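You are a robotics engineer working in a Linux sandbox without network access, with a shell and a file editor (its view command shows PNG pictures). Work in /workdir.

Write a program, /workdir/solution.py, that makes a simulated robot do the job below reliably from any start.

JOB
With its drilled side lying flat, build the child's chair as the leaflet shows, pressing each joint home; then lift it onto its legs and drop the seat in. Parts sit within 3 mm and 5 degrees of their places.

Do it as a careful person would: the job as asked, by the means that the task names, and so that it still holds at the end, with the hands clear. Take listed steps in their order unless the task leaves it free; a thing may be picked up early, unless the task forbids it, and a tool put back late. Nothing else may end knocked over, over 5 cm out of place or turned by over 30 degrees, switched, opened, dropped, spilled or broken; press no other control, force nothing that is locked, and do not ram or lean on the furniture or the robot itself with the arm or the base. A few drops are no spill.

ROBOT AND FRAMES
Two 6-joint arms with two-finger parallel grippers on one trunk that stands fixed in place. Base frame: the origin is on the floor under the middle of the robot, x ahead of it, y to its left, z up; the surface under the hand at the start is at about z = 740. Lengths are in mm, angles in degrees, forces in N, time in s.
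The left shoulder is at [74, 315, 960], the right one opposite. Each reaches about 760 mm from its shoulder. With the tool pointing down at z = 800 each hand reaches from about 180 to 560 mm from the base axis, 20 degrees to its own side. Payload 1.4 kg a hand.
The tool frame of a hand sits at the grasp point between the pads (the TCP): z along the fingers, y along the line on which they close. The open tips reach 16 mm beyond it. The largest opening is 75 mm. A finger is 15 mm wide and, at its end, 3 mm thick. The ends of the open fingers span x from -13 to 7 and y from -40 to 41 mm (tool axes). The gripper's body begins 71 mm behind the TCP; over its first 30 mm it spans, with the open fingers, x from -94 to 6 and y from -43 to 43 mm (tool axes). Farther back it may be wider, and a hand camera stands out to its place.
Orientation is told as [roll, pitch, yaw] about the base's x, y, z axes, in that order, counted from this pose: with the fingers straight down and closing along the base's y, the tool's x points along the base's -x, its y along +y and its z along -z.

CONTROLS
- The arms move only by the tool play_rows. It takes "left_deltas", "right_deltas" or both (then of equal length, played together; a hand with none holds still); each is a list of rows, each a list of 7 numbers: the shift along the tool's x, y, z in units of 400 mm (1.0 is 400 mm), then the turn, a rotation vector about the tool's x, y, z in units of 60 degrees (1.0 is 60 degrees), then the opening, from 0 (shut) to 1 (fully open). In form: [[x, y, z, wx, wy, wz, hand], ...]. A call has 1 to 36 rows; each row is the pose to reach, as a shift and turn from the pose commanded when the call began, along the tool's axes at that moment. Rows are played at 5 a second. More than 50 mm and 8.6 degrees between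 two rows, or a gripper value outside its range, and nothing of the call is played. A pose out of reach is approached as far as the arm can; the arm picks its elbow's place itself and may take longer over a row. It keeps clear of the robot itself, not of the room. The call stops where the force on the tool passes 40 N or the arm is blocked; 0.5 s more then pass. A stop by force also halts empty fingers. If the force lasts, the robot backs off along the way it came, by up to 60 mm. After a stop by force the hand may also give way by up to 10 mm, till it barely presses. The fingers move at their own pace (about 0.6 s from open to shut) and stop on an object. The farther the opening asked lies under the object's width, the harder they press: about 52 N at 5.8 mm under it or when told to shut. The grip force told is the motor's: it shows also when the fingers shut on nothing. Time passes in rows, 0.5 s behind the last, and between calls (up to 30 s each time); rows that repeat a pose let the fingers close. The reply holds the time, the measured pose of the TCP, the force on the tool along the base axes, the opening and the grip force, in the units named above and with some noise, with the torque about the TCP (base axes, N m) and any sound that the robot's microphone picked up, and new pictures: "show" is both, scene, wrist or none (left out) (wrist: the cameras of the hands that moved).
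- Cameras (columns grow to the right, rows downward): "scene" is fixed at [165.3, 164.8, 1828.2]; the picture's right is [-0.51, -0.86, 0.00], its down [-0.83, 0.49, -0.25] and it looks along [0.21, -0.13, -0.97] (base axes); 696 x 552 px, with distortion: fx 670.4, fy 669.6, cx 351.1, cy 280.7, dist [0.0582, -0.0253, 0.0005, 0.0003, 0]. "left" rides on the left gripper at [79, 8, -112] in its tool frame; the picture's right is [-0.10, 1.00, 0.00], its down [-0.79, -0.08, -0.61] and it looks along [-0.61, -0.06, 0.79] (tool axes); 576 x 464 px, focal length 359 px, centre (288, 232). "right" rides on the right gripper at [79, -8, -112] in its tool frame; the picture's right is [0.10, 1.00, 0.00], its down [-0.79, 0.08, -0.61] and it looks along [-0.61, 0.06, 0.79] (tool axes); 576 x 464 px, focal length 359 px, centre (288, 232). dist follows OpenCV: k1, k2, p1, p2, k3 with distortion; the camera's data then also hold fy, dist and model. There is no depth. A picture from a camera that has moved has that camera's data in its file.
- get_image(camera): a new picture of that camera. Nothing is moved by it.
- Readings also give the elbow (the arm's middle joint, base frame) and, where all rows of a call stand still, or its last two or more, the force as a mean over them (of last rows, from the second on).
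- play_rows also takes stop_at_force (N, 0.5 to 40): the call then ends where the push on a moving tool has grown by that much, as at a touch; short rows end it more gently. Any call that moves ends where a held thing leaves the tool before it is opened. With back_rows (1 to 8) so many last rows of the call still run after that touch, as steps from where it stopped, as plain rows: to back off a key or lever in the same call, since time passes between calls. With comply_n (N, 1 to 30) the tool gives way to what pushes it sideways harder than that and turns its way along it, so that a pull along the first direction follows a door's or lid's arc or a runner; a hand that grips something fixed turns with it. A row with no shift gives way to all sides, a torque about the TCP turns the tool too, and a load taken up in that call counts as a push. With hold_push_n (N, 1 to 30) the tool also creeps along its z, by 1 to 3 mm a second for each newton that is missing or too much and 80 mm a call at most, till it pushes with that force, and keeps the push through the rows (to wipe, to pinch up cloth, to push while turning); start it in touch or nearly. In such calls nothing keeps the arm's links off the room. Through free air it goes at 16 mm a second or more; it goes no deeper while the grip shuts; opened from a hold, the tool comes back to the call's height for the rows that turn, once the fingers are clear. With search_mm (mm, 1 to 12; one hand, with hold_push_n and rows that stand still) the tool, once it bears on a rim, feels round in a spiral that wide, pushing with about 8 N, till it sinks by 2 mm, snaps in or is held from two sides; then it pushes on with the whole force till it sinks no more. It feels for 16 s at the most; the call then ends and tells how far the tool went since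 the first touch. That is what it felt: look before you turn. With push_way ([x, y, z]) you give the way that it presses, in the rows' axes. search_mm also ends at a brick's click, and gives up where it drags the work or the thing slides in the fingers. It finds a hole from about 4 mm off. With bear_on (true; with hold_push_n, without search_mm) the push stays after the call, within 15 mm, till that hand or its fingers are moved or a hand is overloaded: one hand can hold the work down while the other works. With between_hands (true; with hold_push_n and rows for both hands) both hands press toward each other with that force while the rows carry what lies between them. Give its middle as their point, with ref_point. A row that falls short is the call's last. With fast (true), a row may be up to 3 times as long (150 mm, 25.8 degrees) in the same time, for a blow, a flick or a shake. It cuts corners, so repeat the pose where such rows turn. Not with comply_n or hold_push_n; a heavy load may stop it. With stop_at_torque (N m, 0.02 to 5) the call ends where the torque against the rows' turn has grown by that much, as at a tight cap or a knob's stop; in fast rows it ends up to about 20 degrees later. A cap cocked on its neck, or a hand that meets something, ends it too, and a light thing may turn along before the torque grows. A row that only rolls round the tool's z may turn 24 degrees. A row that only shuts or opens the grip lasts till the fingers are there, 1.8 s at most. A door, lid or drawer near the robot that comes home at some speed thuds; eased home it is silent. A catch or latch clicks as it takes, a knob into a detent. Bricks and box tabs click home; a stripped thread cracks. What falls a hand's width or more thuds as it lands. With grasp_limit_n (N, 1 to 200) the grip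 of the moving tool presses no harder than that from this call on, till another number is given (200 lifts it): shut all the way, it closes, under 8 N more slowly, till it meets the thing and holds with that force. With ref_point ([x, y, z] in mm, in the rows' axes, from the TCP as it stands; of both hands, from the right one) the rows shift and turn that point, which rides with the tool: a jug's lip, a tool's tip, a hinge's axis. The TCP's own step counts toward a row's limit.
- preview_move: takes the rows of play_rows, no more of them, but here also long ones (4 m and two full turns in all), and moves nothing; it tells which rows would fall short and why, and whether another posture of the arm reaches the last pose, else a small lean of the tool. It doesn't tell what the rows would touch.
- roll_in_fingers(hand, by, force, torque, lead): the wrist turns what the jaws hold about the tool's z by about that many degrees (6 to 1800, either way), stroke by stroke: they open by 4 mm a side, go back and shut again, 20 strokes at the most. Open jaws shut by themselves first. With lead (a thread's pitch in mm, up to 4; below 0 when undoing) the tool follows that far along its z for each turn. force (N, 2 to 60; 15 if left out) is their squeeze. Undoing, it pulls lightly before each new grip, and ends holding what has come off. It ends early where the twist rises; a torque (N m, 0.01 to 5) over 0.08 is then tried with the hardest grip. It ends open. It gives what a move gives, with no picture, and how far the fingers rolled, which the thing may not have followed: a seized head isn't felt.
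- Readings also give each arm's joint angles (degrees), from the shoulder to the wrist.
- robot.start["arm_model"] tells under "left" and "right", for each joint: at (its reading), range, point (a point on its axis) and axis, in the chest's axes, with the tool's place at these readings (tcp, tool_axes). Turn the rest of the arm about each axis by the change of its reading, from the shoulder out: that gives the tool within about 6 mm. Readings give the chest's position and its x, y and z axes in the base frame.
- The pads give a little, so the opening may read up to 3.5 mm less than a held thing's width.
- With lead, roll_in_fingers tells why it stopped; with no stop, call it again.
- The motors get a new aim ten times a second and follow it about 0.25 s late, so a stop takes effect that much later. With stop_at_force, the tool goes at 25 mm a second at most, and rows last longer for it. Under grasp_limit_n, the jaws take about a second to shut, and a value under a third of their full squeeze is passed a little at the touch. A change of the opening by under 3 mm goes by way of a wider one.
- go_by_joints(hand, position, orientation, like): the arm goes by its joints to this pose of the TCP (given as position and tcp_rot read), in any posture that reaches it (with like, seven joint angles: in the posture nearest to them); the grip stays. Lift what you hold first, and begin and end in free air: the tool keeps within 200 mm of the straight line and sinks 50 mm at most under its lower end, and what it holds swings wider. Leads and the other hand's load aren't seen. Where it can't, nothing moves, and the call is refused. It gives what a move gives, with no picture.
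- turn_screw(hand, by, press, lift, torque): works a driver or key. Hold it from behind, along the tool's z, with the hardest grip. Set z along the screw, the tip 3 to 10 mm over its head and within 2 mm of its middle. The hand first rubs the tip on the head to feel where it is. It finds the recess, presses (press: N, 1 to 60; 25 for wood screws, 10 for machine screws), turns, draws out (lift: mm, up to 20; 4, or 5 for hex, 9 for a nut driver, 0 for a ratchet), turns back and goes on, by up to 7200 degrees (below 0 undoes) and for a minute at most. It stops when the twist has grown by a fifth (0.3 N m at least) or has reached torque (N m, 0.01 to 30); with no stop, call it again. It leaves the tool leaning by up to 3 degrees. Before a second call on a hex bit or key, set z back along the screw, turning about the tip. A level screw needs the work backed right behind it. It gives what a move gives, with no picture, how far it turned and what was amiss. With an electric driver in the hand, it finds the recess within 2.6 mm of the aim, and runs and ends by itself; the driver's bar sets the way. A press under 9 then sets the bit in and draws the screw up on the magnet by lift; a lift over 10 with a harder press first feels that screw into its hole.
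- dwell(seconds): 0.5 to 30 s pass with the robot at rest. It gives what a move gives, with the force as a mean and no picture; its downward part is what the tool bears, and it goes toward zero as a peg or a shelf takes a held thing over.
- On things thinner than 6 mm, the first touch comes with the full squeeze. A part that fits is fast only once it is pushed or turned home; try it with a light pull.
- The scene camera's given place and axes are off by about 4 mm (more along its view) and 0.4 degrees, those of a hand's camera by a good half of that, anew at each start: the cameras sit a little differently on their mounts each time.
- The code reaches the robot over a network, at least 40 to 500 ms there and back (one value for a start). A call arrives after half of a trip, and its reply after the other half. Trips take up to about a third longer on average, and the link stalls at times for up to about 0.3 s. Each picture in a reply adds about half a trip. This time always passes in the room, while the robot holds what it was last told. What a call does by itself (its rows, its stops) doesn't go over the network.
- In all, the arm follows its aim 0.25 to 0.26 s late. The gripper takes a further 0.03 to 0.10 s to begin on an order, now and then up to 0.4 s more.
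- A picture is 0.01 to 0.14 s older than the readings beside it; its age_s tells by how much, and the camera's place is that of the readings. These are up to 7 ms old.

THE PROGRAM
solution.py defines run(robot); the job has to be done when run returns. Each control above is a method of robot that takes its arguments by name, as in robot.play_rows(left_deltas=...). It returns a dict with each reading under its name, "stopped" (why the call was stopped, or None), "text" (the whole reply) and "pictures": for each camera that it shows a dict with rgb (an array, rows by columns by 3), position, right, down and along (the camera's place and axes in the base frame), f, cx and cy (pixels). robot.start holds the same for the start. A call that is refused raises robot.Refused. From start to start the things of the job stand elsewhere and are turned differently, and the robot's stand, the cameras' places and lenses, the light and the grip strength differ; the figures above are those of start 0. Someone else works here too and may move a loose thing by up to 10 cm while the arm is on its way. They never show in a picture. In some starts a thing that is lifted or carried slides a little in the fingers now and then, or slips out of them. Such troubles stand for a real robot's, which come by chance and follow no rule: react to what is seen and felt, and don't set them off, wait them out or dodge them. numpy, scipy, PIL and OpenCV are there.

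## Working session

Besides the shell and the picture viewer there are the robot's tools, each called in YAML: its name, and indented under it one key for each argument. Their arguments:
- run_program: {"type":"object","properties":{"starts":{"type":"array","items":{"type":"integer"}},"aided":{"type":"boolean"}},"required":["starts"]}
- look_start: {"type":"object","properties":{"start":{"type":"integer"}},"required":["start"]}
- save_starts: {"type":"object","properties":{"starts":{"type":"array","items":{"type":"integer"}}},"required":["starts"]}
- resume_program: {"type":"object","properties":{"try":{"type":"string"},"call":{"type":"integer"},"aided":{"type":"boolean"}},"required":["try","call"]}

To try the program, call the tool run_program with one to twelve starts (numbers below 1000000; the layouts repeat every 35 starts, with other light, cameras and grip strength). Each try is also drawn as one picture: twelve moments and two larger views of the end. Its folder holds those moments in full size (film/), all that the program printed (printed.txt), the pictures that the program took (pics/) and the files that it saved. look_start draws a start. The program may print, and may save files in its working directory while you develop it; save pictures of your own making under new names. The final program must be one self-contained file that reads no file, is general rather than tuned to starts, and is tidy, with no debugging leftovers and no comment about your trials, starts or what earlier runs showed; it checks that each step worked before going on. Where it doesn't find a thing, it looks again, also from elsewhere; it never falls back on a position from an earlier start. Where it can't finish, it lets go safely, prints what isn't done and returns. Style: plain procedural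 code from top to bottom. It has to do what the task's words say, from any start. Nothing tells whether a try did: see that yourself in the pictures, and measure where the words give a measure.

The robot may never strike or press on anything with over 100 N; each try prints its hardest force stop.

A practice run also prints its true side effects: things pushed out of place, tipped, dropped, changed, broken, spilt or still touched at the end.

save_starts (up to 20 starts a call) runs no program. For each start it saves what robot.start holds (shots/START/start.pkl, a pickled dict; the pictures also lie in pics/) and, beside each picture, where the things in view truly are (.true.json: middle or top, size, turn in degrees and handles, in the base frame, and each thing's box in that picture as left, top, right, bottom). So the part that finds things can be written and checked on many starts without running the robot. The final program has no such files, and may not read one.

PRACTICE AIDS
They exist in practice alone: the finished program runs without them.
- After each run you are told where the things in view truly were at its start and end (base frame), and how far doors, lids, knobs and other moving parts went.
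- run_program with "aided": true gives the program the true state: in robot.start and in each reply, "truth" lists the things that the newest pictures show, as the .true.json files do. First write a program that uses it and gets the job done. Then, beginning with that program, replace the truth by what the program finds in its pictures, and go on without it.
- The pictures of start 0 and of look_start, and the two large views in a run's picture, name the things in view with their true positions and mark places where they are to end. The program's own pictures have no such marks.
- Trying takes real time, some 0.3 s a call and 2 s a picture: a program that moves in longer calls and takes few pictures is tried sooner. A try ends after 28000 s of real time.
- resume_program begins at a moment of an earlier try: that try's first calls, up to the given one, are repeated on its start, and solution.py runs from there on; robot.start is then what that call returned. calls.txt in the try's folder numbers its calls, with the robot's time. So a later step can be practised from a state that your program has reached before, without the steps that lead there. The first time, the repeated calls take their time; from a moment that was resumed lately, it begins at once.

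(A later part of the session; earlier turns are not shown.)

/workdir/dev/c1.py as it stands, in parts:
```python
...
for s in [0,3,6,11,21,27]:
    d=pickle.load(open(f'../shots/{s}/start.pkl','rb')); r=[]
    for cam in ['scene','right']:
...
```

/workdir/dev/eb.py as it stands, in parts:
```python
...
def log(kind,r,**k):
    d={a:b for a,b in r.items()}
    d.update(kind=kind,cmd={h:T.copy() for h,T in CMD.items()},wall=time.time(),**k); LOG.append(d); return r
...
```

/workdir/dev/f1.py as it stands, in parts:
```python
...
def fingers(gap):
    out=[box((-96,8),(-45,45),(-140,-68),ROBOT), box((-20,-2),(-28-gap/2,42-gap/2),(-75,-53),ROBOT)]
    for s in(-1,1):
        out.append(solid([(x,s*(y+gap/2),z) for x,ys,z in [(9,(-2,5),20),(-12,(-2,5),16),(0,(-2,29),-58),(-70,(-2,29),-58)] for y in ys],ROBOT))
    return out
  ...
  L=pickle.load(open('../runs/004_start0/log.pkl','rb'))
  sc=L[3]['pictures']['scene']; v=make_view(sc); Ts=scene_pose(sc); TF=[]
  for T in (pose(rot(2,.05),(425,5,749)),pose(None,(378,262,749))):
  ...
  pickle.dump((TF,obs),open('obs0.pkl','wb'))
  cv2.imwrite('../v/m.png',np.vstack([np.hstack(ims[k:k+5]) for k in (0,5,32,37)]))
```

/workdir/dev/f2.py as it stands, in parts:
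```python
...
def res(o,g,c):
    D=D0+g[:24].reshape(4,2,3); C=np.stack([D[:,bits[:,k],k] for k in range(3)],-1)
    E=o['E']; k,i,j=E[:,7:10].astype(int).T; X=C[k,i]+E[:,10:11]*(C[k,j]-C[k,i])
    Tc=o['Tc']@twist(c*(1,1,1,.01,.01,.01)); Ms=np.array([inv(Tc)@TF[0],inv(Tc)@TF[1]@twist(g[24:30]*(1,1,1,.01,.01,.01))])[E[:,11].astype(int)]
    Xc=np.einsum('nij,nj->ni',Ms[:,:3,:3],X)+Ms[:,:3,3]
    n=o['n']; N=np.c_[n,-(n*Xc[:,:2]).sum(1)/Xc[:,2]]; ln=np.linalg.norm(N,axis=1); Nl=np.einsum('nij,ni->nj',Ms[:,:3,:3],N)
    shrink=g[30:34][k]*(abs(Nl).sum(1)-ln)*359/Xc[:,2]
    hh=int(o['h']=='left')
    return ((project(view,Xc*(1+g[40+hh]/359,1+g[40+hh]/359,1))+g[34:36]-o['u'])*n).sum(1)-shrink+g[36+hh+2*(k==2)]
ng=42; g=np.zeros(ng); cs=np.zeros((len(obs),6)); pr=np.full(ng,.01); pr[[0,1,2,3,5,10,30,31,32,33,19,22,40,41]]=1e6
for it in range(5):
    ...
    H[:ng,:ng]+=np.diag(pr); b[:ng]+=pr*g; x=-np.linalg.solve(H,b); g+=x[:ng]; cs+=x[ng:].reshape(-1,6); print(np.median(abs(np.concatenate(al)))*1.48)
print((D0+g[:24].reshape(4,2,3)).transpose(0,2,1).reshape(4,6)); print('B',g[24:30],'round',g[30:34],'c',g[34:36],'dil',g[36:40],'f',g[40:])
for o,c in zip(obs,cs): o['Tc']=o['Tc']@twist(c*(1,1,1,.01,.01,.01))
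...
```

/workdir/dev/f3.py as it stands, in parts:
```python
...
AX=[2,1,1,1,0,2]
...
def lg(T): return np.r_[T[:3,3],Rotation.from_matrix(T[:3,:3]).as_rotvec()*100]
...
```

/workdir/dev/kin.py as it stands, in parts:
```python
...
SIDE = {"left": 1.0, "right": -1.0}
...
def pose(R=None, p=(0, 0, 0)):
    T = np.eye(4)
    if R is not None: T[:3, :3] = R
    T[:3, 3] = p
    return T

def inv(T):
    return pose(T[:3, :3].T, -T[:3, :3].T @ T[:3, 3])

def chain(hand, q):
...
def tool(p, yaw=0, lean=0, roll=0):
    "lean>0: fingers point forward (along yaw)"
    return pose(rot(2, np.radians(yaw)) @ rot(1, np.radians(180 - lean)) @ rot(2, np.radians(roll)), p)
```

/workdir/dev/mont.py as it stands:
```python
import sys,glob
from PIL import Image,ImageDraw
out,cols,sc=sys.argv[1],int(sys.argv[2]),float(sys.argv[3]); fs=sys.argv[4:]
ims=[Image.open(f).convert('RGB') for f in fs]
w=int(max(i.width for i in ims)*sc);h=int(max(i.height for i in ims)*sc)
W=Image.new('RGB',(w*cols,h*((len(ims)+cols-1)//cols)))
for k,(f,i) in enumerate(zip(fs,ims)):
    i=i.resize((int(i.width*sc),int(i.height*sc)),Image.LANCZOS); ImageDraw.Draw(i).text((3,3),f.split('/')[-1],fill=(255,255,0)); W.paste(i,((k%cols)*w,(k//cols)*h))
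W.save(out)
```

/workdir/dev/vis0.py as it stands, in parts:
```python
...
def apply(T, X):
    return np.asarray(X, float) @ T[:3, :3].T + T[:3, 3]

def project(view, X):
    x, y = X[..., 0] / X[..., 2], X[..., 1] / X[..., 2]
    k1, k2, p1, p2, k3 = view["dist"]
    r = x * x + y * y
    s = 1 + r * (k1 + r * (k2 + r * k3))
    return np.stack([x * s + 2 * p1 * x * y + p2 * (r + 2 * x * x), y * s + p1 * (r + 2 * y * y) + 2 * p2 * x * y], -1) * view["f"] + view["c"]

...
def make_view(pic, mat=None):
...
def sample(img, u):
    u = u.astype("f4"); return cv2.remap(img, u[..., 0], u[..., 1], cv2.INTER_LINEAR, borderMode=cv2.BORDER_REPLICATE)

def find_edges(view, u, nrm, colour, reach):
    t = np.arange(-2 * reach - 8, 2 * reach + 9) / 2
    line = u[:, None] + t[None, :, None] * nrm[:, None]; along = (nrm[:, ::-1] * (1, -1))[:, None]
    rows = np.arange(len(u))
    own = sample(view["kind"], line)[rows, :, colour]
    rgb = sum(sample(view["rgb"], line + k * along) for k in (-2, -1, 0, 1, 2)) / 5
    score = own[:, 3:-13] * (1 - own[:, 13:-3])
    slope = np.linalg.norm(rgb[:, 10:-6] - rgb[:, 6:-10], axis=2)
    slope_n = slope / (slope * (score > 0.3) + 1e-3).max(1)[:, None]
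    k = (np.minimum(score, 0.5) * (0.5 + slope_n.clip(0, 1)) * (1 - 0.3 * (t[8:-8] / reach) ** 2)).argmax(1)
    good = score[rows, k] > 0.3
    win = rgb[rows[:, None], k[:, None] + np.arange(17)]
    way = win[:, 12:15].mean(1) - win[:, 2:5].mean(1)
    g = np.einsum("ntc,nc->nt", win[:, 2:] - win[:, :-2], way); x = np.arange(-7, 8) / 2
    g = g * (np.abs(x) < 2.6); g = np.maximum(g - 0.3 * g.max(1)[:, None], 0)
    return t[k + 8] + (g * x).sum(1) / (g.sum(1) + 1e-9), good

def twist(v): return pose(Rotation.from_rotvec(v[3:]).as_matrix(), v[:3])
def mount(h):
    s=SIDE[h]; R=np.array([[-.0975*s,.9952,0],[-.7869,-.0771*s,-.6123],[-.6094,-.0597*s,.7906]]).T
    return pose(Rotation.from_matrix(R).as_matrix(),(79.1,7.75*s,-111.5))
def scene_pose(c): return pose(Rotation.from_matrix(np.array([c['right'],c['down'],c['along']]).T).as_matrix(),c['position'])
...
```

```bash
cd /workdir/dev; export OMP_NUM_THREADS=1; python3 - <<'E'
s=open('f2.py').read()
s=s.replace("    return ((project(view,Xc*(1+g[40+hh]/359,1+g[40+hh]/359,1))+g[34:36]-o['u'])*n)","    r2=(Xc[:,:2]**2).sum(1)/Xc[:,2]**2; Xc=Xc.copy(); Xc[:,:2]*=(1+g[42+hh]/100*r2)[:,None]\n    return ((project(view,Xc*(1+g[40+hh]/359,1+(g[40+hh]+g[46+hh])/359,1))+(g[44:46] if hh else g[34:36])-o['u'])*n)")
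s=s.replace('ng=42','ng=48').replace(',40,41]]',']]').replace("'f',g[40:]","'f',g[40:42],'k1',g[42:44],'cl',g[44:46],'fy',g[46:]").replace('obs1','obs2')
open('f2b.py','w').write(s[:s.index('# holes')])
s=open('f3.py').read(); s=s[:s.index('def run')]+'''
S=np.array((1,1,1,.01,.01,.01))
def ad(T):
    R=T[:3,:3];p=T[:3,3];A=np.zeros((6,6));A[:3,:3]=A[3:,3:]=R;A[:3,3:]=np.cross(p,R.T).T; return A
for h in SIDE:
  O=[o for o in obs if o['h']==h]; rows=[];ys=[]
  for o in O:
    C=chain(h,o['q']); Tc=C[6]@mount(h); F={}
    y=lg(inv(Tc)@o['Tc'])
    Th=Tc@twist(y*S/2)
    for i,T in enumerate([pose(None,(60,300*SIDE[h],919))]+list(C)):
        A=ad(inv(Tc)@T)*S/S[:,None]
        for k in range(6): F[f'L{i}_{k}']=A[:,k]
        if 1<=i<=6:
            a=A[:,3+AX[i-1]]*1.745; F[f'off{i}']=a; F[f'g{i}']=a*o['g'][i-1]; F[f'sg{i}']=a*np.tanh(o['g'][i-1]/.05); F[f'dir{i}']=a*o['dir'][i-1]
            for m in (1,2): F[f'sin{m}_{i}']=a*np.sin(m*o['q'][i-1]); F[f'cos{m}_{i}']=a*np.cos(m*o['q'][i-1])
    names=list(F); rows.append(o['W']@np.array(list(F.values())).T); ys.append(o['W']@y)
  A=np.vstack(rows);y=np.concatenate(ys); use=[i for i,n in enumerate(names) if n[:3] in('off','L7_')]
  def sol(u):
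    x=np.linalg.solve(A[:,u].T@A[:,u]+np.eye(len(u))*.05,A[:,u].T@y); return ((y-A[:,u]@x)**2).sum()+.05*x@x,x
  print(h,len(y),sol(use)[0])
  for k in range(7):
    c=sorted((sol(use+[i])[0],i) for i in range(len(names)) if i not in use); use.append(c[0][1]); print([(names[i],round(v)) for v,i in c[:4]])
  print({names[i]:round(float(v),2) for i,v in zip(use,sol(use)[1])})
'''
open('f4.py','w').write(s.replace('obs1','obs2'))
E
python3 f2b.py | tail -n 6; python3 f4.py
```

```text
0.17545603960403736
[[-200.    200.   -110.    -82.19   -9.      9.  ]
 [-199.88  -10.13   81.96  110.     -8.51    9.12]
 [ -46.18  -10.24  -81.96   82.02   -6.57    8.19]
 [-154.59 -135.52  -82.     82.     -7.01    7.64]]
B [ 0.57 -0.26  0.27 -0.02  0.01 -0.07] round [0. 0. 0. 0.] c [-0.27  1.79] dil [-0.38 -0.52 -0.02 -0.04] f [1.44 1.05] k1 [ 0.14 -0.19] cl [0.41 0.83] fy [-0.61 -0.87]
left 144 7297.71247734288
[('L0_0', 1922), ('sin1_1', 3657), ('cos2_1', 3943), ('dir1', 4011)]
[('L0_4', 1255), ('dir1', 1527), ('sin1_1', 1561), ('L5_1', 1566)]
[('dir1', 904), ('sin2_1', 977), ('sin1_1', 985), ('L0_1', 1041)]
[('sg4', 678), ('g4', 733), ('cos1_4', 797), ('dir4', 810)]
[('sin2_5', 596), ('sin1_5', 596), ('dir5', 606), ('g5', 610)]
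[('L0_1', 520), ('sin2_3', 559), ('L2_2', 562), ('cos1_3', 562)]
[('dir5', 496), ('g4', 499), ('dir6', 508), ('L3_5', 508)]
{'off1': 0.23, 'off2': 1.04, 'off3': -0.0, 'off4': 1.25, 'off5': 0.49, 'off6': 1.41, 'L7_0': 1.68, 'L7_1': 1.63, 'L7_2': -3.72, 'L7_3': -0.29, 'L7_4': -0.24, 'L7_5': 0.09, 'L0_0': 8.35, 'L0_4': -1.65, 'dir1': -0.15, 'sg4': 0.18, 'sin2_5': -0.25, 'L0_1': -1.35, 'dir5': -0.06}
right 144 3808.350029250697
[('L0_0', 1147), ('L4_0', 1733), ('L5_0', 1733), ('L1_0', 2025)]
[('dir1', 798), ('sg4', 919), ('g4', 950), ('L2_2', 1042)]
[('sg4', 561), ('g4', 607), ('L0_2', 661), ('L1_2', 661)]
[('L0_3', 488), ('L0_2', 506), ('L1_2', 506), ('L1_4', 523)]
[('L0_2', 435), ('L1_2', 435), ('L1_4', 451), ('L3_2', 469)]
[('cos1_2', 358), ('cos2_2', 361), ('sin1_2', 383), ('g2', 387)]
[('cos1_4', 325), ('sin2_3', 333), ('cos1_3', 334), ('cos2_4', 334)]
{'off1': 0.39, 'off2': 0.1, 'off3': -0.21, 'off4': 2.53, 'off5': 1.04, 'off6': -1.28, 'L7_0': -2.45, 'L7_1': -1.27, 'L7_2': -4.0, 'L7_3': -0.13, 'L7_4': -0.2, 'L7_5': -0.18, 'L0_0': 12.82, 'dir1': -0.12, 'sg4': 0.13, 'L0_3': -0.77, 'L0_2': -8.44, 'cos1_2': -1.01, 'cos1_4': 0.39}
```

```bash
cd /workdir/dev; export OMP_NUM_THREADS=1; cat > r2.py <<'E'
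from vis0 import *
import pickle,json
S=[pickle.load(open(f'../shots/{s}/start.pkl','rb')) for s in range(35)]
off=[]
for s in range(35):
    t=[t for t in json.load(open(f'../shots/{s}/pics/000_scene.true.json'))['things'] if 'drop' in t['name']][0]; off.append((t['centre'][0]-575,t['centre'][1]+280,0))
def rect(P,rel,ss=range(35)):
    out=[]
    for s in ss:
        c=S[s]['pictures']['scene']; v=make_view(c); X=apply(inv(scene_pose(c)),P+np.array(off[s])*rel); u=project(v,X)
        im=sample(v['rgb'],u)/np.exp(v['mat'][0])*110; im[(u<0).any(-1)|(u>(695,551)).any(-1)|(abs(X[...,:2]).max(-1)>X[...,2])]=np.nan; out.append(im)
    return np.nan_to_num(np.nanmedian(out,0)).clip(0,255).astype('u1')
def grid(x0,x1,y0,y1,z,rel,st=2):
    X,Y=np.meshgrid(np.arange(x1,x0,-st),np.arange(y1,y0,-st),indexing='ij'); im=rect(np.stack([X,Y,z(X)+X*0],-1),rel).copy()
    for x in range(x0,x1,100): cv2.putText(im,str(x),(0,int((x1-x)/st)-2),0,.4,(255,255,0)); im[int((x1-x)/st)-1,::6]=255
    for y in range(y0,y1,100): cv2.putText(im,str(y),(int((y1-y)/st),12),0,.4,(255,255,0)); im[::6,int((y1-y)/st)-1]=255
    return im
a=np.vstack([np.hstack([grid(-200,300,-600,600,lambda X:z,0) for z in zs]) for zs in [(840,870,900)]])
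b=np.hstack([grid(100,900,-1100,700,lambda X:740,1)]+[grid(300,1100,-200,700,lambda X:740+(X-645).clip(0)*k,1) for k in (1,1.7)])
cv2.imwrite('../v/m.png',np.vstack([a,b])[...,::-1])
E
python3 r2.py 2>/dev/null
```

```text
(no output)
```

View /workdir/v/m.png

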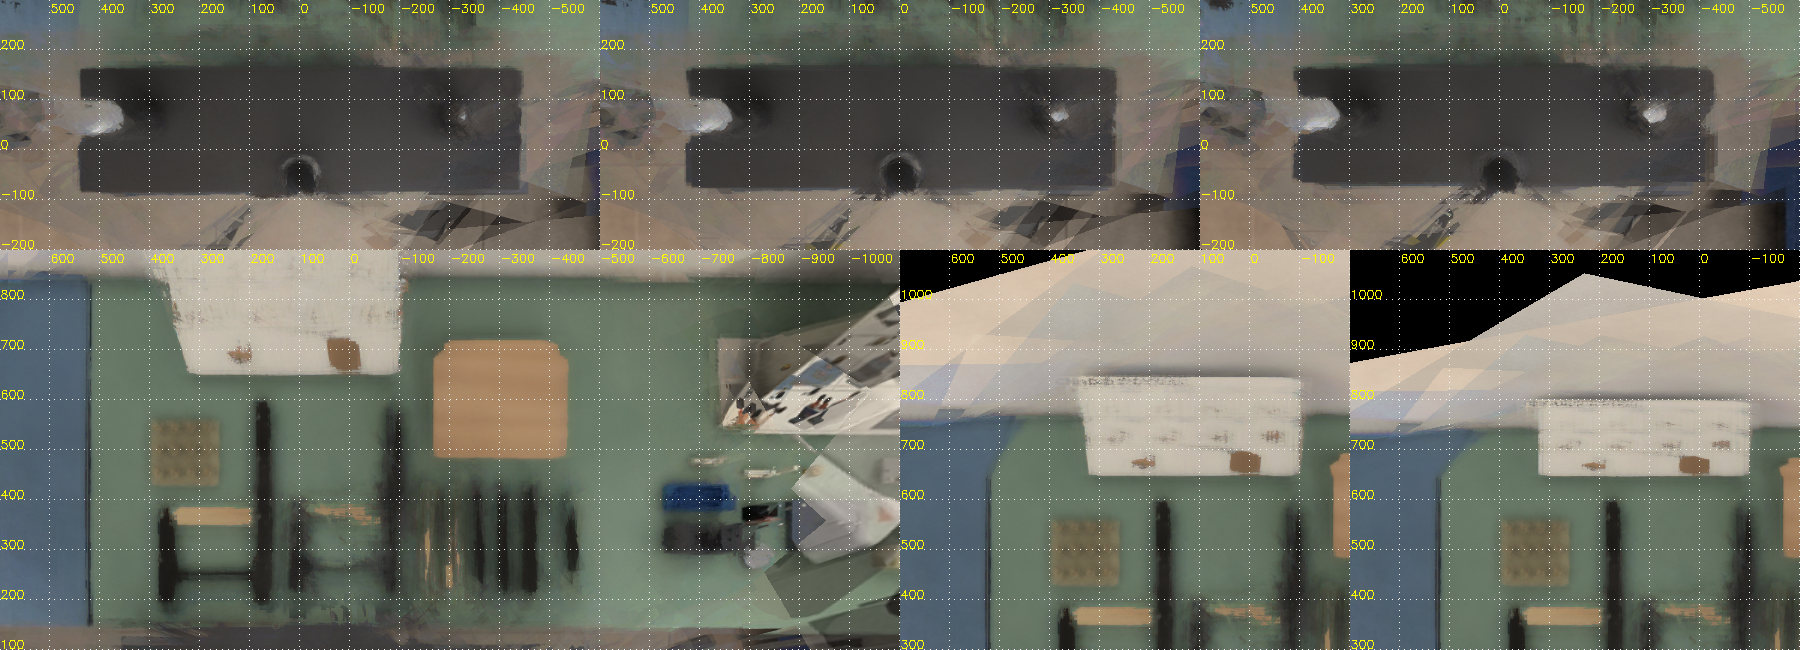

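```bash
cd /workdir/dev; export OMP_NUM_THREADS=1; cat > g1.py <<'E'
from vis0 import *
import pickle
np.set_printoptions(precision=2,suppress=True,linewidth=200)
S=[pickle.load(open(f'../shots/{s}/start.pkl','rb')) for s in range(35)]
G0=np.array([[(8,1.8,9),(8,5.5,-11)],[(8,8,-19),(8,21,-49)],[(-17,.5,-2),(-36,2,-30)]],float)
V=[]
for d in S:
  for h in SIDE:
    v=make_view(d['pictures'][h],make_view(d['pictures']['scene'])['mat']+(.25,0,0)); v['kind'][...,3]=1-v['kind'][...,0]; V.append((h,v))
sc=np.array((1,1,1,.01,.01,.01)); t=np.linspace(0,1,12)[:,None]
def pts(G,h,v,m):
    P=np.array([(a+t*(b-a)+(0,37.45,0))*(1,s,1) for s in(-1,1) for a,b in G]); u=project(v,apply(inv(twist(m*sc*(1,1,1,0,0,0))@mount(h)@twist(m*sc*(0,0,0,1,1,1))),P))
    d=u[:,-1]-u[:,0]; d/=np.linalg.norm(d,axis=1)[:,None]; n=d[:,::-1]*(1,-1)*np.array([-1,-1,1,1,1,-1])[:,None]
    return u.reshape(-1,2),np.repeat(n,12,0)
G=G0.copy(); M=np.zeros((70,6))
for reach in (16,12,8,5,3,3,3):
    N=18+420;H=np.zeros((N,N));b=np.zeros(N);al=[]
    for k,(h,v) in enumerate(V):
        u,n=pts(G,h,v,M[k]); e,g=find_edges(v,u,n,np.full(len(u),3),reach)
        J=np.array([((pts(G+d.reshape(3,2,3)*1e-3,h,v,M[k])[0]-u)*n).sum(1) for d in np.eye(18)]+[((pts(G,h,v,M[k]+d*1e-3)[0]-u)*n).sum(1) for d in np.eye(6)]).T*1e3
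        w=g/(1+(e/(reach/5))**2); ix=np.r_[:18,18+6*k:24+6*k]; H[np.ix_(ix,ix)]+=J.T@(J*w[:,None]); b[ix]+=J.T@(w*e); al.append(e[g])
    pr=np.r_[np.full(18,.02),np.tile([.3,.3,.3,8,8,8],70)]; x=np.linalg.solve(H+np.diag(pr),b-pr*np.r_[(G-G0).ravel(),M.ravel()]); G+=x[:18].reshape(3,2,3); M+=x[18:].reshape(70,6); print(np.median(abs(np.concatenate(al))),len(np.concatenate(al))/70)
print(G.round(2).tolist()); print(M.std(0),M[::2].mean(0),M[1::2].mean(0),M[:2],abs(M).max(0))
E
python3 g1.py
```

```text
3.8086408168775088 56.52857142857143
0.34280315849402354 55.385714285714286
0.15110557041501693 52.18571428571428
0.10013687188206553 50.357142857142854
0.0827826443517268 49.18571428571428
0.07784136568990573 49.128571428571426
0.07706410621774645 49.128571428571426
[[[11.35, -0.86, 8.51], [11.32, 2.83, -11.5]], [[11.44, 4.62, -20.42], [11.46, 17.26, -50.57]], [[-11.08, -2.74, -7.55], [-33.54, -1.22, -32.42]]]
[1.56 1.35 1.75 0.09 0.09 0.16] [ 0.04 -0.42  0.11  0.01 -0.02  0.01] [-0.08  0.58 -0.09 -0.01  0.03 -0.01] [[ 1.36  0.79 -1.55  0.04  0.03 -0.  ]
 [-1.92 -0.39  0.27 -0.01 -0.01  0.06]] [3.87 3.55 3.94 0.24 0.24 0.51]
```

```bash
cd /workdir/dev; export OMP_NUM_THREADS=1; sed -i 's/(8,1.8,9),(8,5.5,-11)/(7,1.8,9),(7,5.5,-11)/; s/(8,8,-19),(8,21,-49)/(7,8,-19),(7,21,-47)/; s/x=np.linalg.solve(H+/pr[[0,3,6,9]]=1e4; pr[[13,16]]=1e2; x=np.linalg.solve(H+/; s/(-17,.5,-2),(-36,2,-30)/(-17,.3,-2),(-36,1.5,-30)/' g1.py; python3 g1.py | tail -4
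python3 - <<'E'
import pickle,cv2,numpy as np
L=pickle.load(open('../runs/003_start0/log.pkl','rb'))
a=cv2.resize(L[5]['pictures']['left']['rgb'][:260,180:480],None,fx=3,fy=3,interpolation=cv2.INTER_CUBIC)
b=cv2.resize(L[4]['pictures']['right']['rgb'][:260,:300],None,fx=3,fy=3,interpolation=cv2.INTER_CUBIC)
cv2.imwrite('../v/m.png',np.hstack([a,b])[...,::-1])
E
```

```text
0.07127192577390648 49.31428571428572
[[[7.0, 2.93, 9.2], [7.0, 6.51, -10.82]], [[7.0, 9.23, -18.48], [7.0, 21.17, -46.93]], [[-26.27, 0.25, -10.71], [-44.2, 1.48, -30.29]]]
[1.65 1.31 1.87 0.09 0.09 0.15] [ 0.18  0.04  0.08  0.01 -0.   -0.01] [ 0.01  0.17 -0.06 -0.    0.    0.  ] [[ 1.62  1.34 -1.56 -0.03  0.08  0.03]
 [-1.84 -0.92  0.05 -0.02 -0.07  0.01]] [4.33 3.26 4.27 0.27 0.25 0.43]
```

View /workdir/v/m.png

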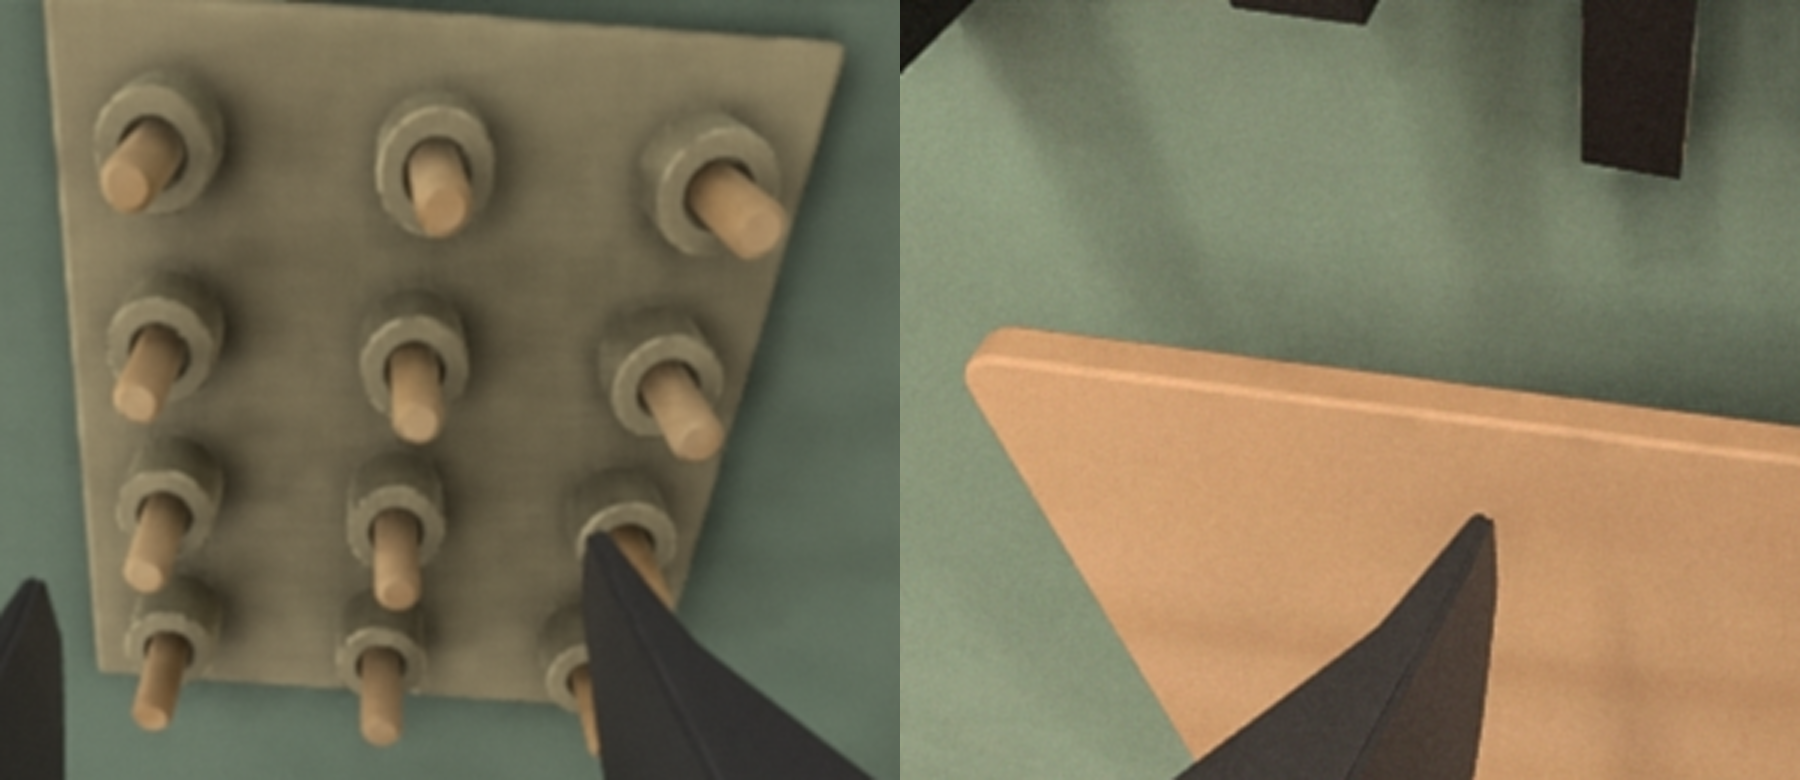

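```bash
mkdir -p /workdir/src; cd /workdir/src; cat > a_geometry.py <<'E'
"""Builds the child's chair on its side, stands it on its legs and drops the seat in.

One Kalman filter holds the places of all parts and the errors of the arms and cameras. It is
fed by matching the parts' outlines with the edges in the pictures. Lengths are mm, angles rad.
"""
import itertools

import cv2
import numpy as np
from scipy.spatial import ConvexHull
from scipy.spatial.transform import Rotation

DEG = np.pi / 180
TABLE = 740.0
UP = np.array([0.0, 0.0, 1.0])
RANDOM = np.random.default_rng(0)

# ---------------------------------------------------------------- geometry


def rot(axis, angle):
    c, s = np.cos(angle), np.sin(angle)
    if axis == 0:
        return np.array([[1, 0, 0], [0, c, -s], [0, s, c]])
    if axis == 1:
        return np.array([[c, 0, s], [0, 1, 0], [-s, 0, c]])
    return np.array([[c, -s, 0], [s, c, 0], [0, 0, 1]])


def pose(R, p=(0, 0, 0)):
    T = np.eye(4)
    T[:3, :3], T[:3, 3] = R, p
    return T


def shift(x, y, z):
    T = np.eye(4)
    T[:3, 3] = x, y, z
    return T


def inv(T):
    return pose(T[:3, :3].T, -T[:3, :3].T @ T[:3, 3])


def apply(T, points):
    return np.asarray(points, float) @ T[:3, :3].T + T[:3, 3]


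def twist(v):
    """The pose that a shift v[:3] and a rotation vector v[3:] make."""
    return pose(cv2.Rodrigues(np.array(v[3:], float))[0], v[:3])


def untwist(T):
    return np.r_[T[:3, 3], Rotation.from_matrix(T[:3, :3]).as_rotvec()]


def adjoint(T):
    """Carries a small motion from the frame T into the frame that T is given in."""
    x, y, z = T[:3, 3]
    A = np.zeros((6, 6))
    A[:3, :3] = A[3:, 3:] = T[:3, :3]
    A[:3, 3:] = np.array([[0, -z, y], [z, 0, -x], [-y, x, 0]]) @ T[:3, :3]
    return A


def apart(A, B):
    """Distance and angle between two poses."""
    v = untwist(inv(A) @ B)
    return np.linalg.norm(v[:3]), np.linalg.norm(v[3:])


def heading(T):
    return np.arctan2(T[1, 0], T[0, 0])


def wrapped(angle, period=2 * np.pi):
    return (angle + period / 2) % period - period / 2


# ---------------------------------------------------------------- shapes

MAT, DARK, PALE, CARD, OTHER = range(5)


def solid(corners, colour):
    """A convex body: its faces, its edges and points strung along these."""
    corners = np.array(corners, float)
    planes = np.unique(ConvexHull(corners).equations.round(5) + 0.0, axis=0)
    on = np.abs(corners @ planes[:, :3].T + planes[:, 3]) < 0.03
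    edges, points = [], []
    for a, b in itertools.combinations(range(len(planes)), 2):
        ends = np.flatnonzero(on[:, a] & on[:, b])
        if len(ends) == 2:
            p, q = corners[ends]
            edges.append((*ends, a, b))
            points.append(np.linspace(p, q, min(int(np.linalg.norm(q - p) / 7), 60) + 2))
    middle = corners.mean(0)
    return {"corners": corners, "planes": planes, "edges": np.array(edges), "colour": colour,
            "points": np.unique(np.vstack(points), axis=0), "middle": middle,
            "radius": np.linalg.norm(corners - middle, axis=1).max()}


def box(x, y, z, colour=OTHER):
    """Each extent is a pair of limits or half a width."""
    return solid(list(itertools.product(*[e if np.ndim(e) else (-e, e) for e in (x, y, z)])), colour)


def turned(profile, colour, x=0, y=0):
    """A round body from (radius, height) pairs."""
    return solid([(x + r * np.cos(a), y + r * np.sin(a), z)
                  for r, z in profile for a in np.arange(12) * np.pi / 6], colour)


# A side frame: x from the feet to the top of the back, y towards the chair's front.
FRAME = [box(200, (-110, -82.1), 9, DARK), box((-200, -10), (82.1, 110), 9, DARK),
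         box((-46.1, -10.1), 82.1, (-7, 8.1), PALE), box((-154.5, -135.5), 82.1, 7.3, DARK)]
HOLES = np.array([(-28, 96), (-28, -96), (-115, 96), (-115, -96), (85, -96), (168, -96)], float)
RAIL_WIDTHS = (36, 36, 18, 18, 48, 48)
RAILS = {w: [box(w / 2, 9, 110, PALE if w == 36 else DARK)] for w in RAIL_WIDTHS}
DOWEL = [turned([(3, -20), (4.05, -18.5), (4.05, 18.5), (3, 20)], PALE)]
SOCKETS = np.array(list(itertools.product((-45, 0, 45), (-48, -16, 16, 48))), float)
TRAY = [box(64, 67, (0, 4), CARD)] + [turned([(8, 4), (8, 21)], CARD, x, y) for x, y in SOCKETS]
# The seat: x towards the chair's back, the origin in the middle of its top.
SEAT = [box((-112, 83), 128, (-9, 0), PALE), box((83, 112), 108, (-9, 0), PALE)]

E
cat > b_arm.py <<'E'
# ---------------------------------------------------------------- the arms

SIDE = {"left": 1, "right": -1}
PARTNER = {"left": "right", "right": "left"}
AXES = (2, 1, 1, 1, 0, 2)
LOW = np.array([-148, -88, 22, -88, -88, -118]) * DEG
HIGH = np.array([148, 118, 175, 88, 88, 118]) * DEG
STIFFNESS = np.array([80, 80, 80, 10, 10, 10]) * 1000.0
TCP = np.array([44, 0, 166.3])
MASSES = ((1, 1.3, (0, 0, 132)), (2, 0.9, (-55, 0, 122)), (3, 0.45, (-30, 0, 55)),
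          (4, 0.35, (0, 0, 10)), (5, 0.6, (10, 0, 75)))
LINKS = {1: [box(36, 36, (0, 230)), box(45, 48, (215, 305))],
         2: [box((-95, -25), 36, (-30, 280))],
         3: [box((-72, 32), 34, (-32, 42)), box((-102, 32), 32, (42, 106))],
         6: [box((-76, -12), 32, (-196, -101)), box((-94, 6), 48, (-101, -69)), box((-16, 80), 14, (-132, -114)),
             box((70, 104), 24, (-138, -104))]}
FINGERS = {s: [solid([(x, s * y, z) for x, z, thick in ((7, 16, 2.5), (-4, 16, 2.5), (7, -15, 7.5), (-30, -15, 7.5))
                      for y in (0, thick)], OTHER),
               solid([(x, s * y, z) for x, z, thick in ((7, -15, 7.5), (-30, -15, 7.5), (7, -53, 24), (-66, -53, 24),
                                                        (7, -69, 24), (-80, -69, 24)) for y in (0, thick)], OTHER)]
           for s in (-1, 1)}
FINGERS[-1].append(box((-10, 8), (0, 38), (-76, -63)))
TRUNK = [box((-80, 160), 425, (825, 872)), box((-90, -10), 40, (872, 1700))]


def shoulder(hand):
    return np.array([60.0, 300 * SIDE[hand], 960])


def chain(hand, q):
    """The frames of the six links and of the tool."""
    frames = [pose(rot(2, q[0]), shoulder(hand))]
    for k, offset in enumerate(((20, 0, 0), (0, 0, 264), (-60, 0, 245), (0, 0, 74), (0, 0, 0)), 1):
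        frames.append(frames[-1] @ pose(rot(AXES[k], q[k]), offset))
    return frames + [frames[-1] @ shift(*TCP)]


def forward(hand, q):
    return chain(hand, q)[6]


def inverse(hand, T):
    """Joint angles for a tool pose; a pose too far away gives a stretched elbow."""
    w = T[:3, 3] - T[:3, :3] @ TCP - shoulder(hand)
    swing = np.arctan2(w[1], w[0])
    M = rot(2, -swing) @ T[:3, :3]
    pitch = np.arctan2(M[0, 2], M[2, 2]) % (2 * np.pi)
    r, h = np.hypot(w[0], w[1]) - 20 - 74 * np.sin(pitch), w[2] - 74 * np.cos(pitch)
    fore = np.hypot(60, 245)
    bend = np.arccos(np.clip((r * r + h * h - 264 ** 2 - fore ** 2) / (2 * 264 * fore), -1, 1))
    upper = np.arctan2(r, h) - np.arctan2(fore * np.sin(bend), 264 + fore * np.cos(bend))
    elbow = bend + np.arctan2(60, 245)
    return np.array([swing, upper, elbow, pitch - upper - elbow,
                     -np.arcsin(np.clip(M[1, 2], -1, 1)), np.arctan2(M[1, 0], M[1, 1])])


def leeway(q):
    """How far the joint nearest to its end is from it."""
    return min((q - LOW).min(), (HIGH - q).min())


def screws(frames):
    """The small motion about the base's origin that each joint makes, as columns."""
    axes = np.array([T[:3, a] for T, a in zip(frames, AXES)])
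    return np.vstack([np.cross([T[:3, 3] for T in frames[:6]], axes).T, axes.T])


def torques(frames, point, force):
    return screws(frames).T @ np.r_[force, np.cross(point, force)]


def error_terms(hand, q, slack):
    """The true joint angles are the readings plus these terms times an arm's unknowns:
    offset, sag, backlash, scale error and a remainder that changes from move to move."""
    frames = chain(hand, q)
    weight = sum(torques(frames, apply(frames[k], p), -UP * kg * 0.00981) * (np.arange(6) <= k)
                 for k, kg, p in MASSES)
    return np.hstack([np.diag(d) for d in (np.ones(6), weight, np.clip(slack + weight / 0.05, -1, 1), q, np.ones(6))])


def camera_mount(hand):
    s = SIDE[hand]
    axes = [[-0.0975 * s, 0.9952, 0], [-0.7869, -0.0771 * s, -0.6123], [-0.6094, -0.0597 * s, 0.7906]]
    return pose(Rotation.from_matrix(np.transpose(axes)).as_matrix(), (79.1, 7.8 * s, -111.5))


def tool_pose(point, yaw, lean, roll=0.0):
    """Lean 0 points the fingers down, a quarter turn points them level along yaw."""
    return pose(rot(2, yaw) @ rot(1, np.pi - lean) @ rot(2, roll), point)


def bearing(hand, point):
    d = point - shoulder(hand)
    return np.arctan2(d[1], d[0])


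E
cat > c_belief.py <<'E'
# ---------------------------------------------------------------- what is known

THINGS = {}
ARMS = {}
LENSES = {}
BELIEF = {"mean": np.zeros(0), "cov": np.zeros((0, 0))}
WOBBLE = np.array([0.06, 0.04, 0.05, 0.12, 0.1, 0.1]) * DEG


def spread(mm, degrees):
    return np.r_[np.broadcast_to(mm, 3), np.broadcast_to(degrees, 3) * DEG]


def lying(mm, degrees):
    return spread((mm, mm, 0.1), (0.03, 0.03, degrees))


def add_unknowns(sigma):
    n = len(BELIEF["mean"])
    BELIEF["mean"] = np.pad(BELIEF["mean"], (0, len(sigma)))
    BELIEF["cov"] = np.pad(BELIEF["cov"], (0, len(sigma)))
    BELIEF["cov"][n:, n:] = np.diag(np.square(sigma))
    return slice(n, n + len(sigma))


def true_joints(hand, q, slack=0.0):
    return q + error_terms(hand, q, slack) @ BELIEF["mean"][ARMS[hand]["at"]]


def where(name):
    """The pose in the base frame of a thing, a hand or a camera."""
    if name is None:
        return np.eye(4)
    if name in ARMS:
        arm = ARMS[name]
        return where(name + " base") @ forward(name, arm["q"] + arm["terms"] @ BELIEF["mean"][arm["at"]])
    thing = THINGS[name]
    return where(thing["parent"]) @ thing["T"] @ twist(BELIEF["mean"][thing["at"]])


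def sensitivity(name):
    """How a pose moves, about the base's origin, with each unknown."""
    if name is None:
        return np.zeros((6, len(BELIEF["mean"])))
    if name in ARMS:
        arm = ARMS[name]
        J = sensitivity(name + " base")
        frames = chain(name, arm["q"] + arm["terms"] @ BELIEF["mean"][arm["at"]])
        J[:, arm["at"]] += adjoint(where(name + " base")) @ screws(frames) @ arm["terms"]
        return J
    J = sensitivity(THINGS[name]["parent"])
    J[:, THINGS[name]["at"]] += adjoint(where(name))
    return J


def loosen(name, sigma, frame=None):
    """Allows for an unknown motion of a thing, along and about the axes of a frame."""
    T, at = where(name), THINGS[name]["at"]
    A = adjoint(inv(T) @ (shift(*T[:3, 3]) if frame is None else frame)) * sigma
    BELIEF["cov"][at, at] += A @ A.T


def put(name, T, sigma, parent=None, solids=()):
    """Enters a thing at a pose relative to its parent, forgetting where it was."""
    if name not in THINGS:
        THINGS[name] = {"at": add_unknowns(np.zeros(6)), "solids": solids}
    at = THINGS[name]["at"]
    THINGS[name].update(T=T, parent=parent, lost=False)
    BELIEF["mean"][at] = BELIEF["cov"][at] = BELIEF["cov"][:, at] = 0
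    loosen(name, sigma)


def attach(name, parent):
    """From now on the thing moves with this parent."""
    T, thing = where(name), THINGS[name]
    A = adjoint(inv(T)) @ (sensitivity(name) - sensitivity(parent))
    BELIEF["cov"][thing["at"]] = A @ BELIEF["cov"]
    BELIEF["cov"][:, thing["at"]] = BELIEF["cov"] @ A.T
    thing.update(T=inv(where(parent)) @ T, parent=parent)


def doubt(name, other, point):
    """The standard deviations of a point of one thing relative to another, along the base's axes."""
    J = (adjoint(shift(*-point)) @ (sensitivity(name) - sensitivity(other)))[:3]
    return np.sqrt(np.abs(np.diag(J @ BELIEF["cov"] @ J.T)))


def rides_on(name, carrier):
    while name in THINGS and name != carrier:
        name = THINGS[name]["parent"]
    return name == carrier


def bodies():
    return [name for name, thing in THINGS.items() if thing["solids"] and not thing["lost"]]


def arm_shapes(hand, q, gap):
    """The (pose, solids) pairs of an arm at these true joint angles; the gripper's body comes first."""
    base = where(hand + " base")
    frames = [base @ T for T in chain(hand, q)]
    return ([(frames[k], LINKS[k]) for k in (6, 3, 2, 1)]
            + [(frames[6] @ shift(0, s * gap / 2, 0), FINGERS[s]) for s in (-1, 1)])


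def present_arm(hand):
    arm = ARMS[hand]
    return arm_shapes(hand, arm["q"] + arm["terms"] @ BELIEF["mean"][arm["at"]], arm["gap"])


def joints_for(hand, T):
    """The joint readings at which the tool truly has this pose."""
    q = inverse(hand, inv(where(hand + " base")) @ T)
    return 2 * q - true_joints(hand, q)


def read_pose(reply, hand):
    R = Rotation.from_euler("xyz", reply[hand + "_tcp_rot"], degrees=True).as_matrix()
    return pose(R @ rot(1, np.pi), reply[hand + "_position"])


def take_readings(reply):
    for hand, arm in ARMS.items():
        q = inverse(hand, read_pose(reply, hand))
        moved = q - arm["q"]
        keep = np.exp(-np.abs(moved).max() / (15 * DEG)) * (0.8 if np.abs(moved).max() > 0.3 * DEG else 0.97)
        last = slice(arm["at"].stop - 6, arm["at"].stop)
        BELIEF["mean"][last] *= keep
        BELIEF["cov"][last] *= keep
        BELIEF["cov"][:, last] *= keep
        BELIEF["cov"][last, last] += np.diag(WOBBLE ** 2) * (1 - keep ** 2)
        slack = np.clip(arm["slack"] - moved / (0.13 * DEG), -1, 1)
        arm.update(q=q, slack=slack, terms=error_terms(hand, q, slack), gap=reply[hand + "_finger_gap"],
                   force=np.array(reply.get(hand + "_mean force", reply[hand + "_force"])))


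def begin_belief(start):
    scene = start["pictures"]["scene"]
    axes = Rotation.from_matrix(np.transpose([scene["right"], scene["down"], scene["along"]])).as_matrix()
    put("scene camera", pose(axes, scene["position"]), spread(5, 0.4))
    put("trunk", np.eye(4), np.zeros(6), solids=TRUNK)
    for hand in SIDE:
        q = inverse(hand, read_pose(start, hand))
        sigma = np.r_[1, 1, 1, 2.5, 2.5, 2.5, 0, 0.06, 0.06, 0.4, 0.4, 0.4, [0.08] * 6, [0.25] * 6] * DEG
        at = add_unknowns(np.r_[sigma, WOBBLE])
        BELIEF["mean"][at][12:18] = np.array([0.13, 0, 0, 0.1, 0.05, 0.05]) * DEG
        ARMS[hand] = {"at": at, "q": q, "aim": q, "slack": np.zeros(6), "opening": 75.0, "holds": None}
        put(hand + " base", np.eye(4), np.zeros(6))
        loosen(hand + " base", spread(6, (0.5, 0.5, 0.1)), shift(*shoulder(hand)))
    take_readings(start)
    for hand in SIDE:
        put(hand + " camera", camera_mount(hand), spread(1.8, 0.15), hand)
    for camera in ("scene", "left", "right"):
        LENSES[camera] = {"at": add_unknowns([0.002, 0.4, 0.3]), "mat": None}


E
cat > d_vision.py <<'E'
# ---------------------------------------------------------------- seeing

FINGER_EDGES = np.array([[(7, 2.93, 9.2), (7, 6.51, -10.82)], [(7, 9.23, -18.48), (7, 21.17, -46.93)],
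                         [(-44.2, 1.48, -30.29), (-26.27, 0.25, -10.71)]])


def above(x, limit, softness):
    return 0.5 + 0.5 * np.tanh((x - limit) / softness)


def make_view(camera, picture):
    """Sorts the pixels by their colour relative to the green mat's."""
    rgb = picture["rgb"].astype(np.float32)
    logs = np.log(cv2.GaussianBlur(rgb, (0, 0), 0.9) + 6)
    tones = np.dstack([logs.mean(2), logs[..., 0] - logs[..., 1], logs[..., 1] - logs[..., 2]])
    lens, few = LENSES[camera], tones[::3, ::3].reshape(-1, 3)
    if lens["mat"] is None:
        green = few[(few[:, 2] - few[:, 1] > 0.22) & (few[:, 2] > -0.02)]
    else:
        green = few[(np.abs(few - lens["mat"]) < (0.7, 0.05, 0.06)).all(1)]
    if len(green) > 1500 or lens["mat"] is None:
        lens["mat"] = np.r_[np.percentile(green[:, 0], 60), np.median(green[:, 1:], axis=0)]
    light, red, yellow = np.moveaxis(tones - lens["mat"].astype(np.float32), 2, 0)
    mat = (1 - above(red, 0.085, 0.04)) * above(light, -1.05, 0.15)
    pale = above(red + yellow, 0.23, 0.06) * (1 - mat) * above(light, -0.95, 0.15)
    dark = (1 - mat) * (1 - pale) * above(-light, 0.5, 0.15)
    wood = pale * above(red + yellow, 0.37, 0.04)
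    return {"camera": camera, "rgb": rgb, "kinds": np.dstack([1 - mat, dark, pale, wood]), "light": light,
            "f": np.array([picture["f"], picture.get("fy", picture["f"])]), "dist": picture.get("dist", np.zeros(5)),
            "centre": np.array([picture["cx"], picture["cy"]]) - 0.5, "T": where(camera + " camera"),
            "robot": present_arm("left") + present_arm("right")}


def project(view, points):
    x, y = points[..., 0] / points[..., 2], points[..., 1] / points[..., 2]
    k1, k2, p1, p2, k3 = view["dist"]
    r = x * x + y * y
    s = 1 + r * (k1 + r * (k2 + r * k3)) + BELIEF["mean"][LENSES[view["camera"]]["at"]][0]
    return view["centre"] + view["f"] * np.stack([x * s + 2 * p1 * x * y + p2 * (r + 2 * x * x),
                                                  y * s + p1 * (r + 2 * y * y) + 2 * p2 * x * y], -1)


def in_picture(view, points):
    ahead = (points[..., 2] > 30) & (np.abs(points[..., :2]).max(-1) < points[..., 2])
    pixels = project(view, np.where(ahead[..., None], points, 1))
    return ahead & (pixels > 5).all(-1) & (pixels < np.array(view["rgb"].shape[1::-1]) - 6).all(-1), pixels


def sample(image, pixels):
    return cv2.remap(image, pixels.astype(np.float32), None, cv2.INTER_LINEAR, borderMode=cv2.BORDER_REPLICATE)


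def cast(shapes, eye, rays):
    """For each ray: at what multiple of its length it first meets a solid, and that solid's colour."""
    depth, colour = np.full(len(rays), np.inf), np.full(len(rays), MAT)
    units = rays / np.linalg.norm(rays, axis=1)[:, None]
    for T, solids in shapes:
        local_eye = apply(inv(T), eye)
        for s in solids:
            to = apply(T, s["middle"]) - eye
            beside = to @ to - s["radius"] ** 2
            near = np.flatnonzero(units @ to > np.sqrt(beside)) if beside > 0 else np.arange(len(rays))
            rate = (s["planes"][:, :3] @ T[:3, :3].T) @ rays[near].T + 1e-12
            t = -(s["planes"][:, :3] @ local_eye + s["planes"][:, 3])[:, None] / rate
            enter, leave = np.where(rate < 0, t, -np.inf).max(0), np.where(rate > 0, t, np.inf).min(0)
            hit = (enter < leave) & (enter > 0) & (enter < depth[near])
            depth[near[hit]], colour[near[hit]] = enter[hit], s["colour"]
    return depth, colour


def edge_points(name, eye, focal):
    """Rows of point, direction, colour and weight along the edges of a thing that face the eye."""
    rows = []
    for s in THINGS[name]["solids"]:
        if s["colour"] == OTHER:
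            continue
        facing = (s["planes"][:, :3] @ eye + s["planes"][:, 3] > 0)[s["edges"][:, 2:]].sum(1)
        p, q = s["corners"][s["edges"][(facing == 1) | (facing == 2) & (len(s["planes"]) == 6), :2].T]
        length = np.linalg.norm(q - p, axis=1)
        pixels = length * focal / np.maximum(np.linalg.norm((p + q) / 2 - eye, axis=1), 120)
        counts = (pixels / np.clip(pixels / 12, 3, 7)).astype(int) + 1
        k = np.repeat(np.arange(len(p)), counts)
        t = (np.arange(len(k)) - (np.cumsum(counts) - counts)[k] + 0.5) / counts[k]
        rows.append(np.c_[p[k] + t[:, None] * (q - p)[k], ((q - p) / length[:, None])[k], np.full(len(k), s["colour"]),
                          (np.minimum(pixels / 8, np.sqrt(pixels / 8)) / counts)[k]])
    return np.vstack(rows)


def outline(view, names):
    """The points of these things at which the picture should show a change of colour."""
    camera = where(view["camera"] + " camera")
    rows = []
    for k, name in enumerate(names):
        M = inv(camera) @ where(name)
        E = edge_points(name, inv(M)[:3, 3], view["f"][0])
        rows.append(np.c_[apply(M, E[:, :3]), E[:, 3:6] @ M[:3, :3].T, E[:, 6:], np.full(len(E), k)])
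    E = np.vstack(rows)
    E = E[in_picture(view, E[:, :3])[0]]
    X = E[:, :3]
    pixels = project(view, X)
    normals = (project(view, X + E[:, 3:6]) - pixels)[:, ::-1] * (1, -1)
    normals /= np.linalg.norm(normals, axis=1)[:, None] + 1e-9
    aside = np.pad(normals, ((0, 0), (0, 1))) * X[:, 2:] / view["f"][0]
    rays = np.vstack([X + k * aside for k in (0, -3, -0.2, 0.2, 3, -6, 6)]) @ camera[:3, :3].T
    shapes = [(where(n), THINGS[n]["solids"]) for n in bodies()] + present_arm("left") + present_arm("right")
    depth, colour = (a.reshape(7, -1) for a in cast(shapes, camera[:3, 3], rays))
    own = colour == E[:, 6]
    beyond = np.where(own[2], colour[3], colour[2])
    good = ((depth[0] > 1 - 0.5 / X[:, 2]) & (colour[1] == colour[2]) & (colour[3] == colour[4]) & (own[2] != own[3])
            & (colour != OTHER).all(0) & ((E[:, 6] != CARD) | (beyond == MAT)))
    normals[own[3]] *= -1
    kind = np.where(E[:, 6] == DARK, 1, np.where(beyond == CARD, 3, 2))
    found = {"X": X, "pixels": pixels, "normals": normals, "kind": kind, "weight": E[:, 7], "owner": E[:, 8].astype(int)}
    return {key: value[good] for key, value in found.items()}


def pixel_rates(view, X, ways):
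    """How far points move in the picture, along the given ways, with a small motion in the camera's frame."""
    g = np.c_[ways, -(ways * X[:, :2]).sum(1) / X[:, 2]] * view["f"][0] / X[:, 2:]
    return np.c_[g, np.cross(X, g)]


def find_edges(view, pixels, normals, kind, reach):
    """How far along each normal the colour kind ends, and whether such an end was found."""
    t = np.arange(-2 * reach - 8, 2 * reach + 9) / 2
    lines = pixels[:, None] + t[:, None] * normals[:, None]
    along, each = (normals[:, ::-1] * (1, -1))[:, None], np.arange(len(pixels))
    own = sample(view["kinds"], lines)[each, :, kind]
    rgb = np.mean([sample(view["rgb"], lines + k * along) for k in (-1.5, -0.5, 0.5, 1.5)], axis=0)
    fit = own[:, 3:-13] * (1 - own[:, 13:-3])
    slope = np.linalg.norm(rgb[:, 10:-6] - rgb[:, 6:-10], axis=2)
    slope = np.minimum(slope / (slope * (fit > 0.3) + 1e-3).max(1)[:, None], 1)
    best = (np.minimum(fit, 0.5) * (0.5 + slope) * (1 - 0.3 * (t[8:-8] / reach) ** 2)).argmax(1)
    around = rgb[each[:, None], best[:, None] + np.arange(17)]
    change = around[:, 12:15].mean(1) - around[:, 2:5].mean(1)
    steep = np.einsum("ntc,nc->nt", around[:, 4:-2] - around[:, 2:-4], change)
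    steep = np.maximum(steep - 0.3 * steep.max(1)[:, None], 0)
    return t[best + 8] + steep @ np.arange(-2.5, 3, 0.5) / (steep.sum(1) + 1e-9), fit[each, best] > 0.3


def rough_match(view, line, root):
    """Tries random values of the unknowns, root @ z, and gives the z whose outline fits best."""
    some = RANDOM.permutation(len(line["X"]))[:260]
    X, pixels, normals, kind, owner = (line[key][some] for key in ("X", "pixels", "normals", "kind", "owner"))
    motion = root[:-3].reshape(-1, 6, root.shape[1])[owner]
    rates = np.stack([np.einsum("ni,nij->jn", pixel_rates(view, X, np.tile(way, (len(X), 1))), motion)
                      for way in np.eye(2)], -1)
    best, each = np.zeros((1, root.shape[1])), np.arange(len(X))
    for width, step in ((1.2, 6), (0.5, 5), (0.25, 4), (0.1, 3)):
        tries = np.repeat(best, 1500 // len(best), axis=0)
        tries = np.vstack([best, tries + width * RANDOM.normal(size=tries.shape) * RANDOM.uniform(0.3, 1.3, (len(tries), 1))])
        at = pixels + np.tensordot(tries, rates, 1)
        inside, outside = (sample(view["kinds"], at + s * step * normals)[:, each, kind] for s in (-1, 1))
        best = tries[np.argsort(-(inside * (1 - outside)).sum(1))[:12]]
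    return best[0]


def match(view, names):
    """Fits the unknowns to a picture. Gives the new mean and covariance and, for each thing in
    sight, the share of its outline that was found. The belief itself is left as it was."""
    prior, cov = BELIEF["mean"].copy(), BELIEF["cov"]
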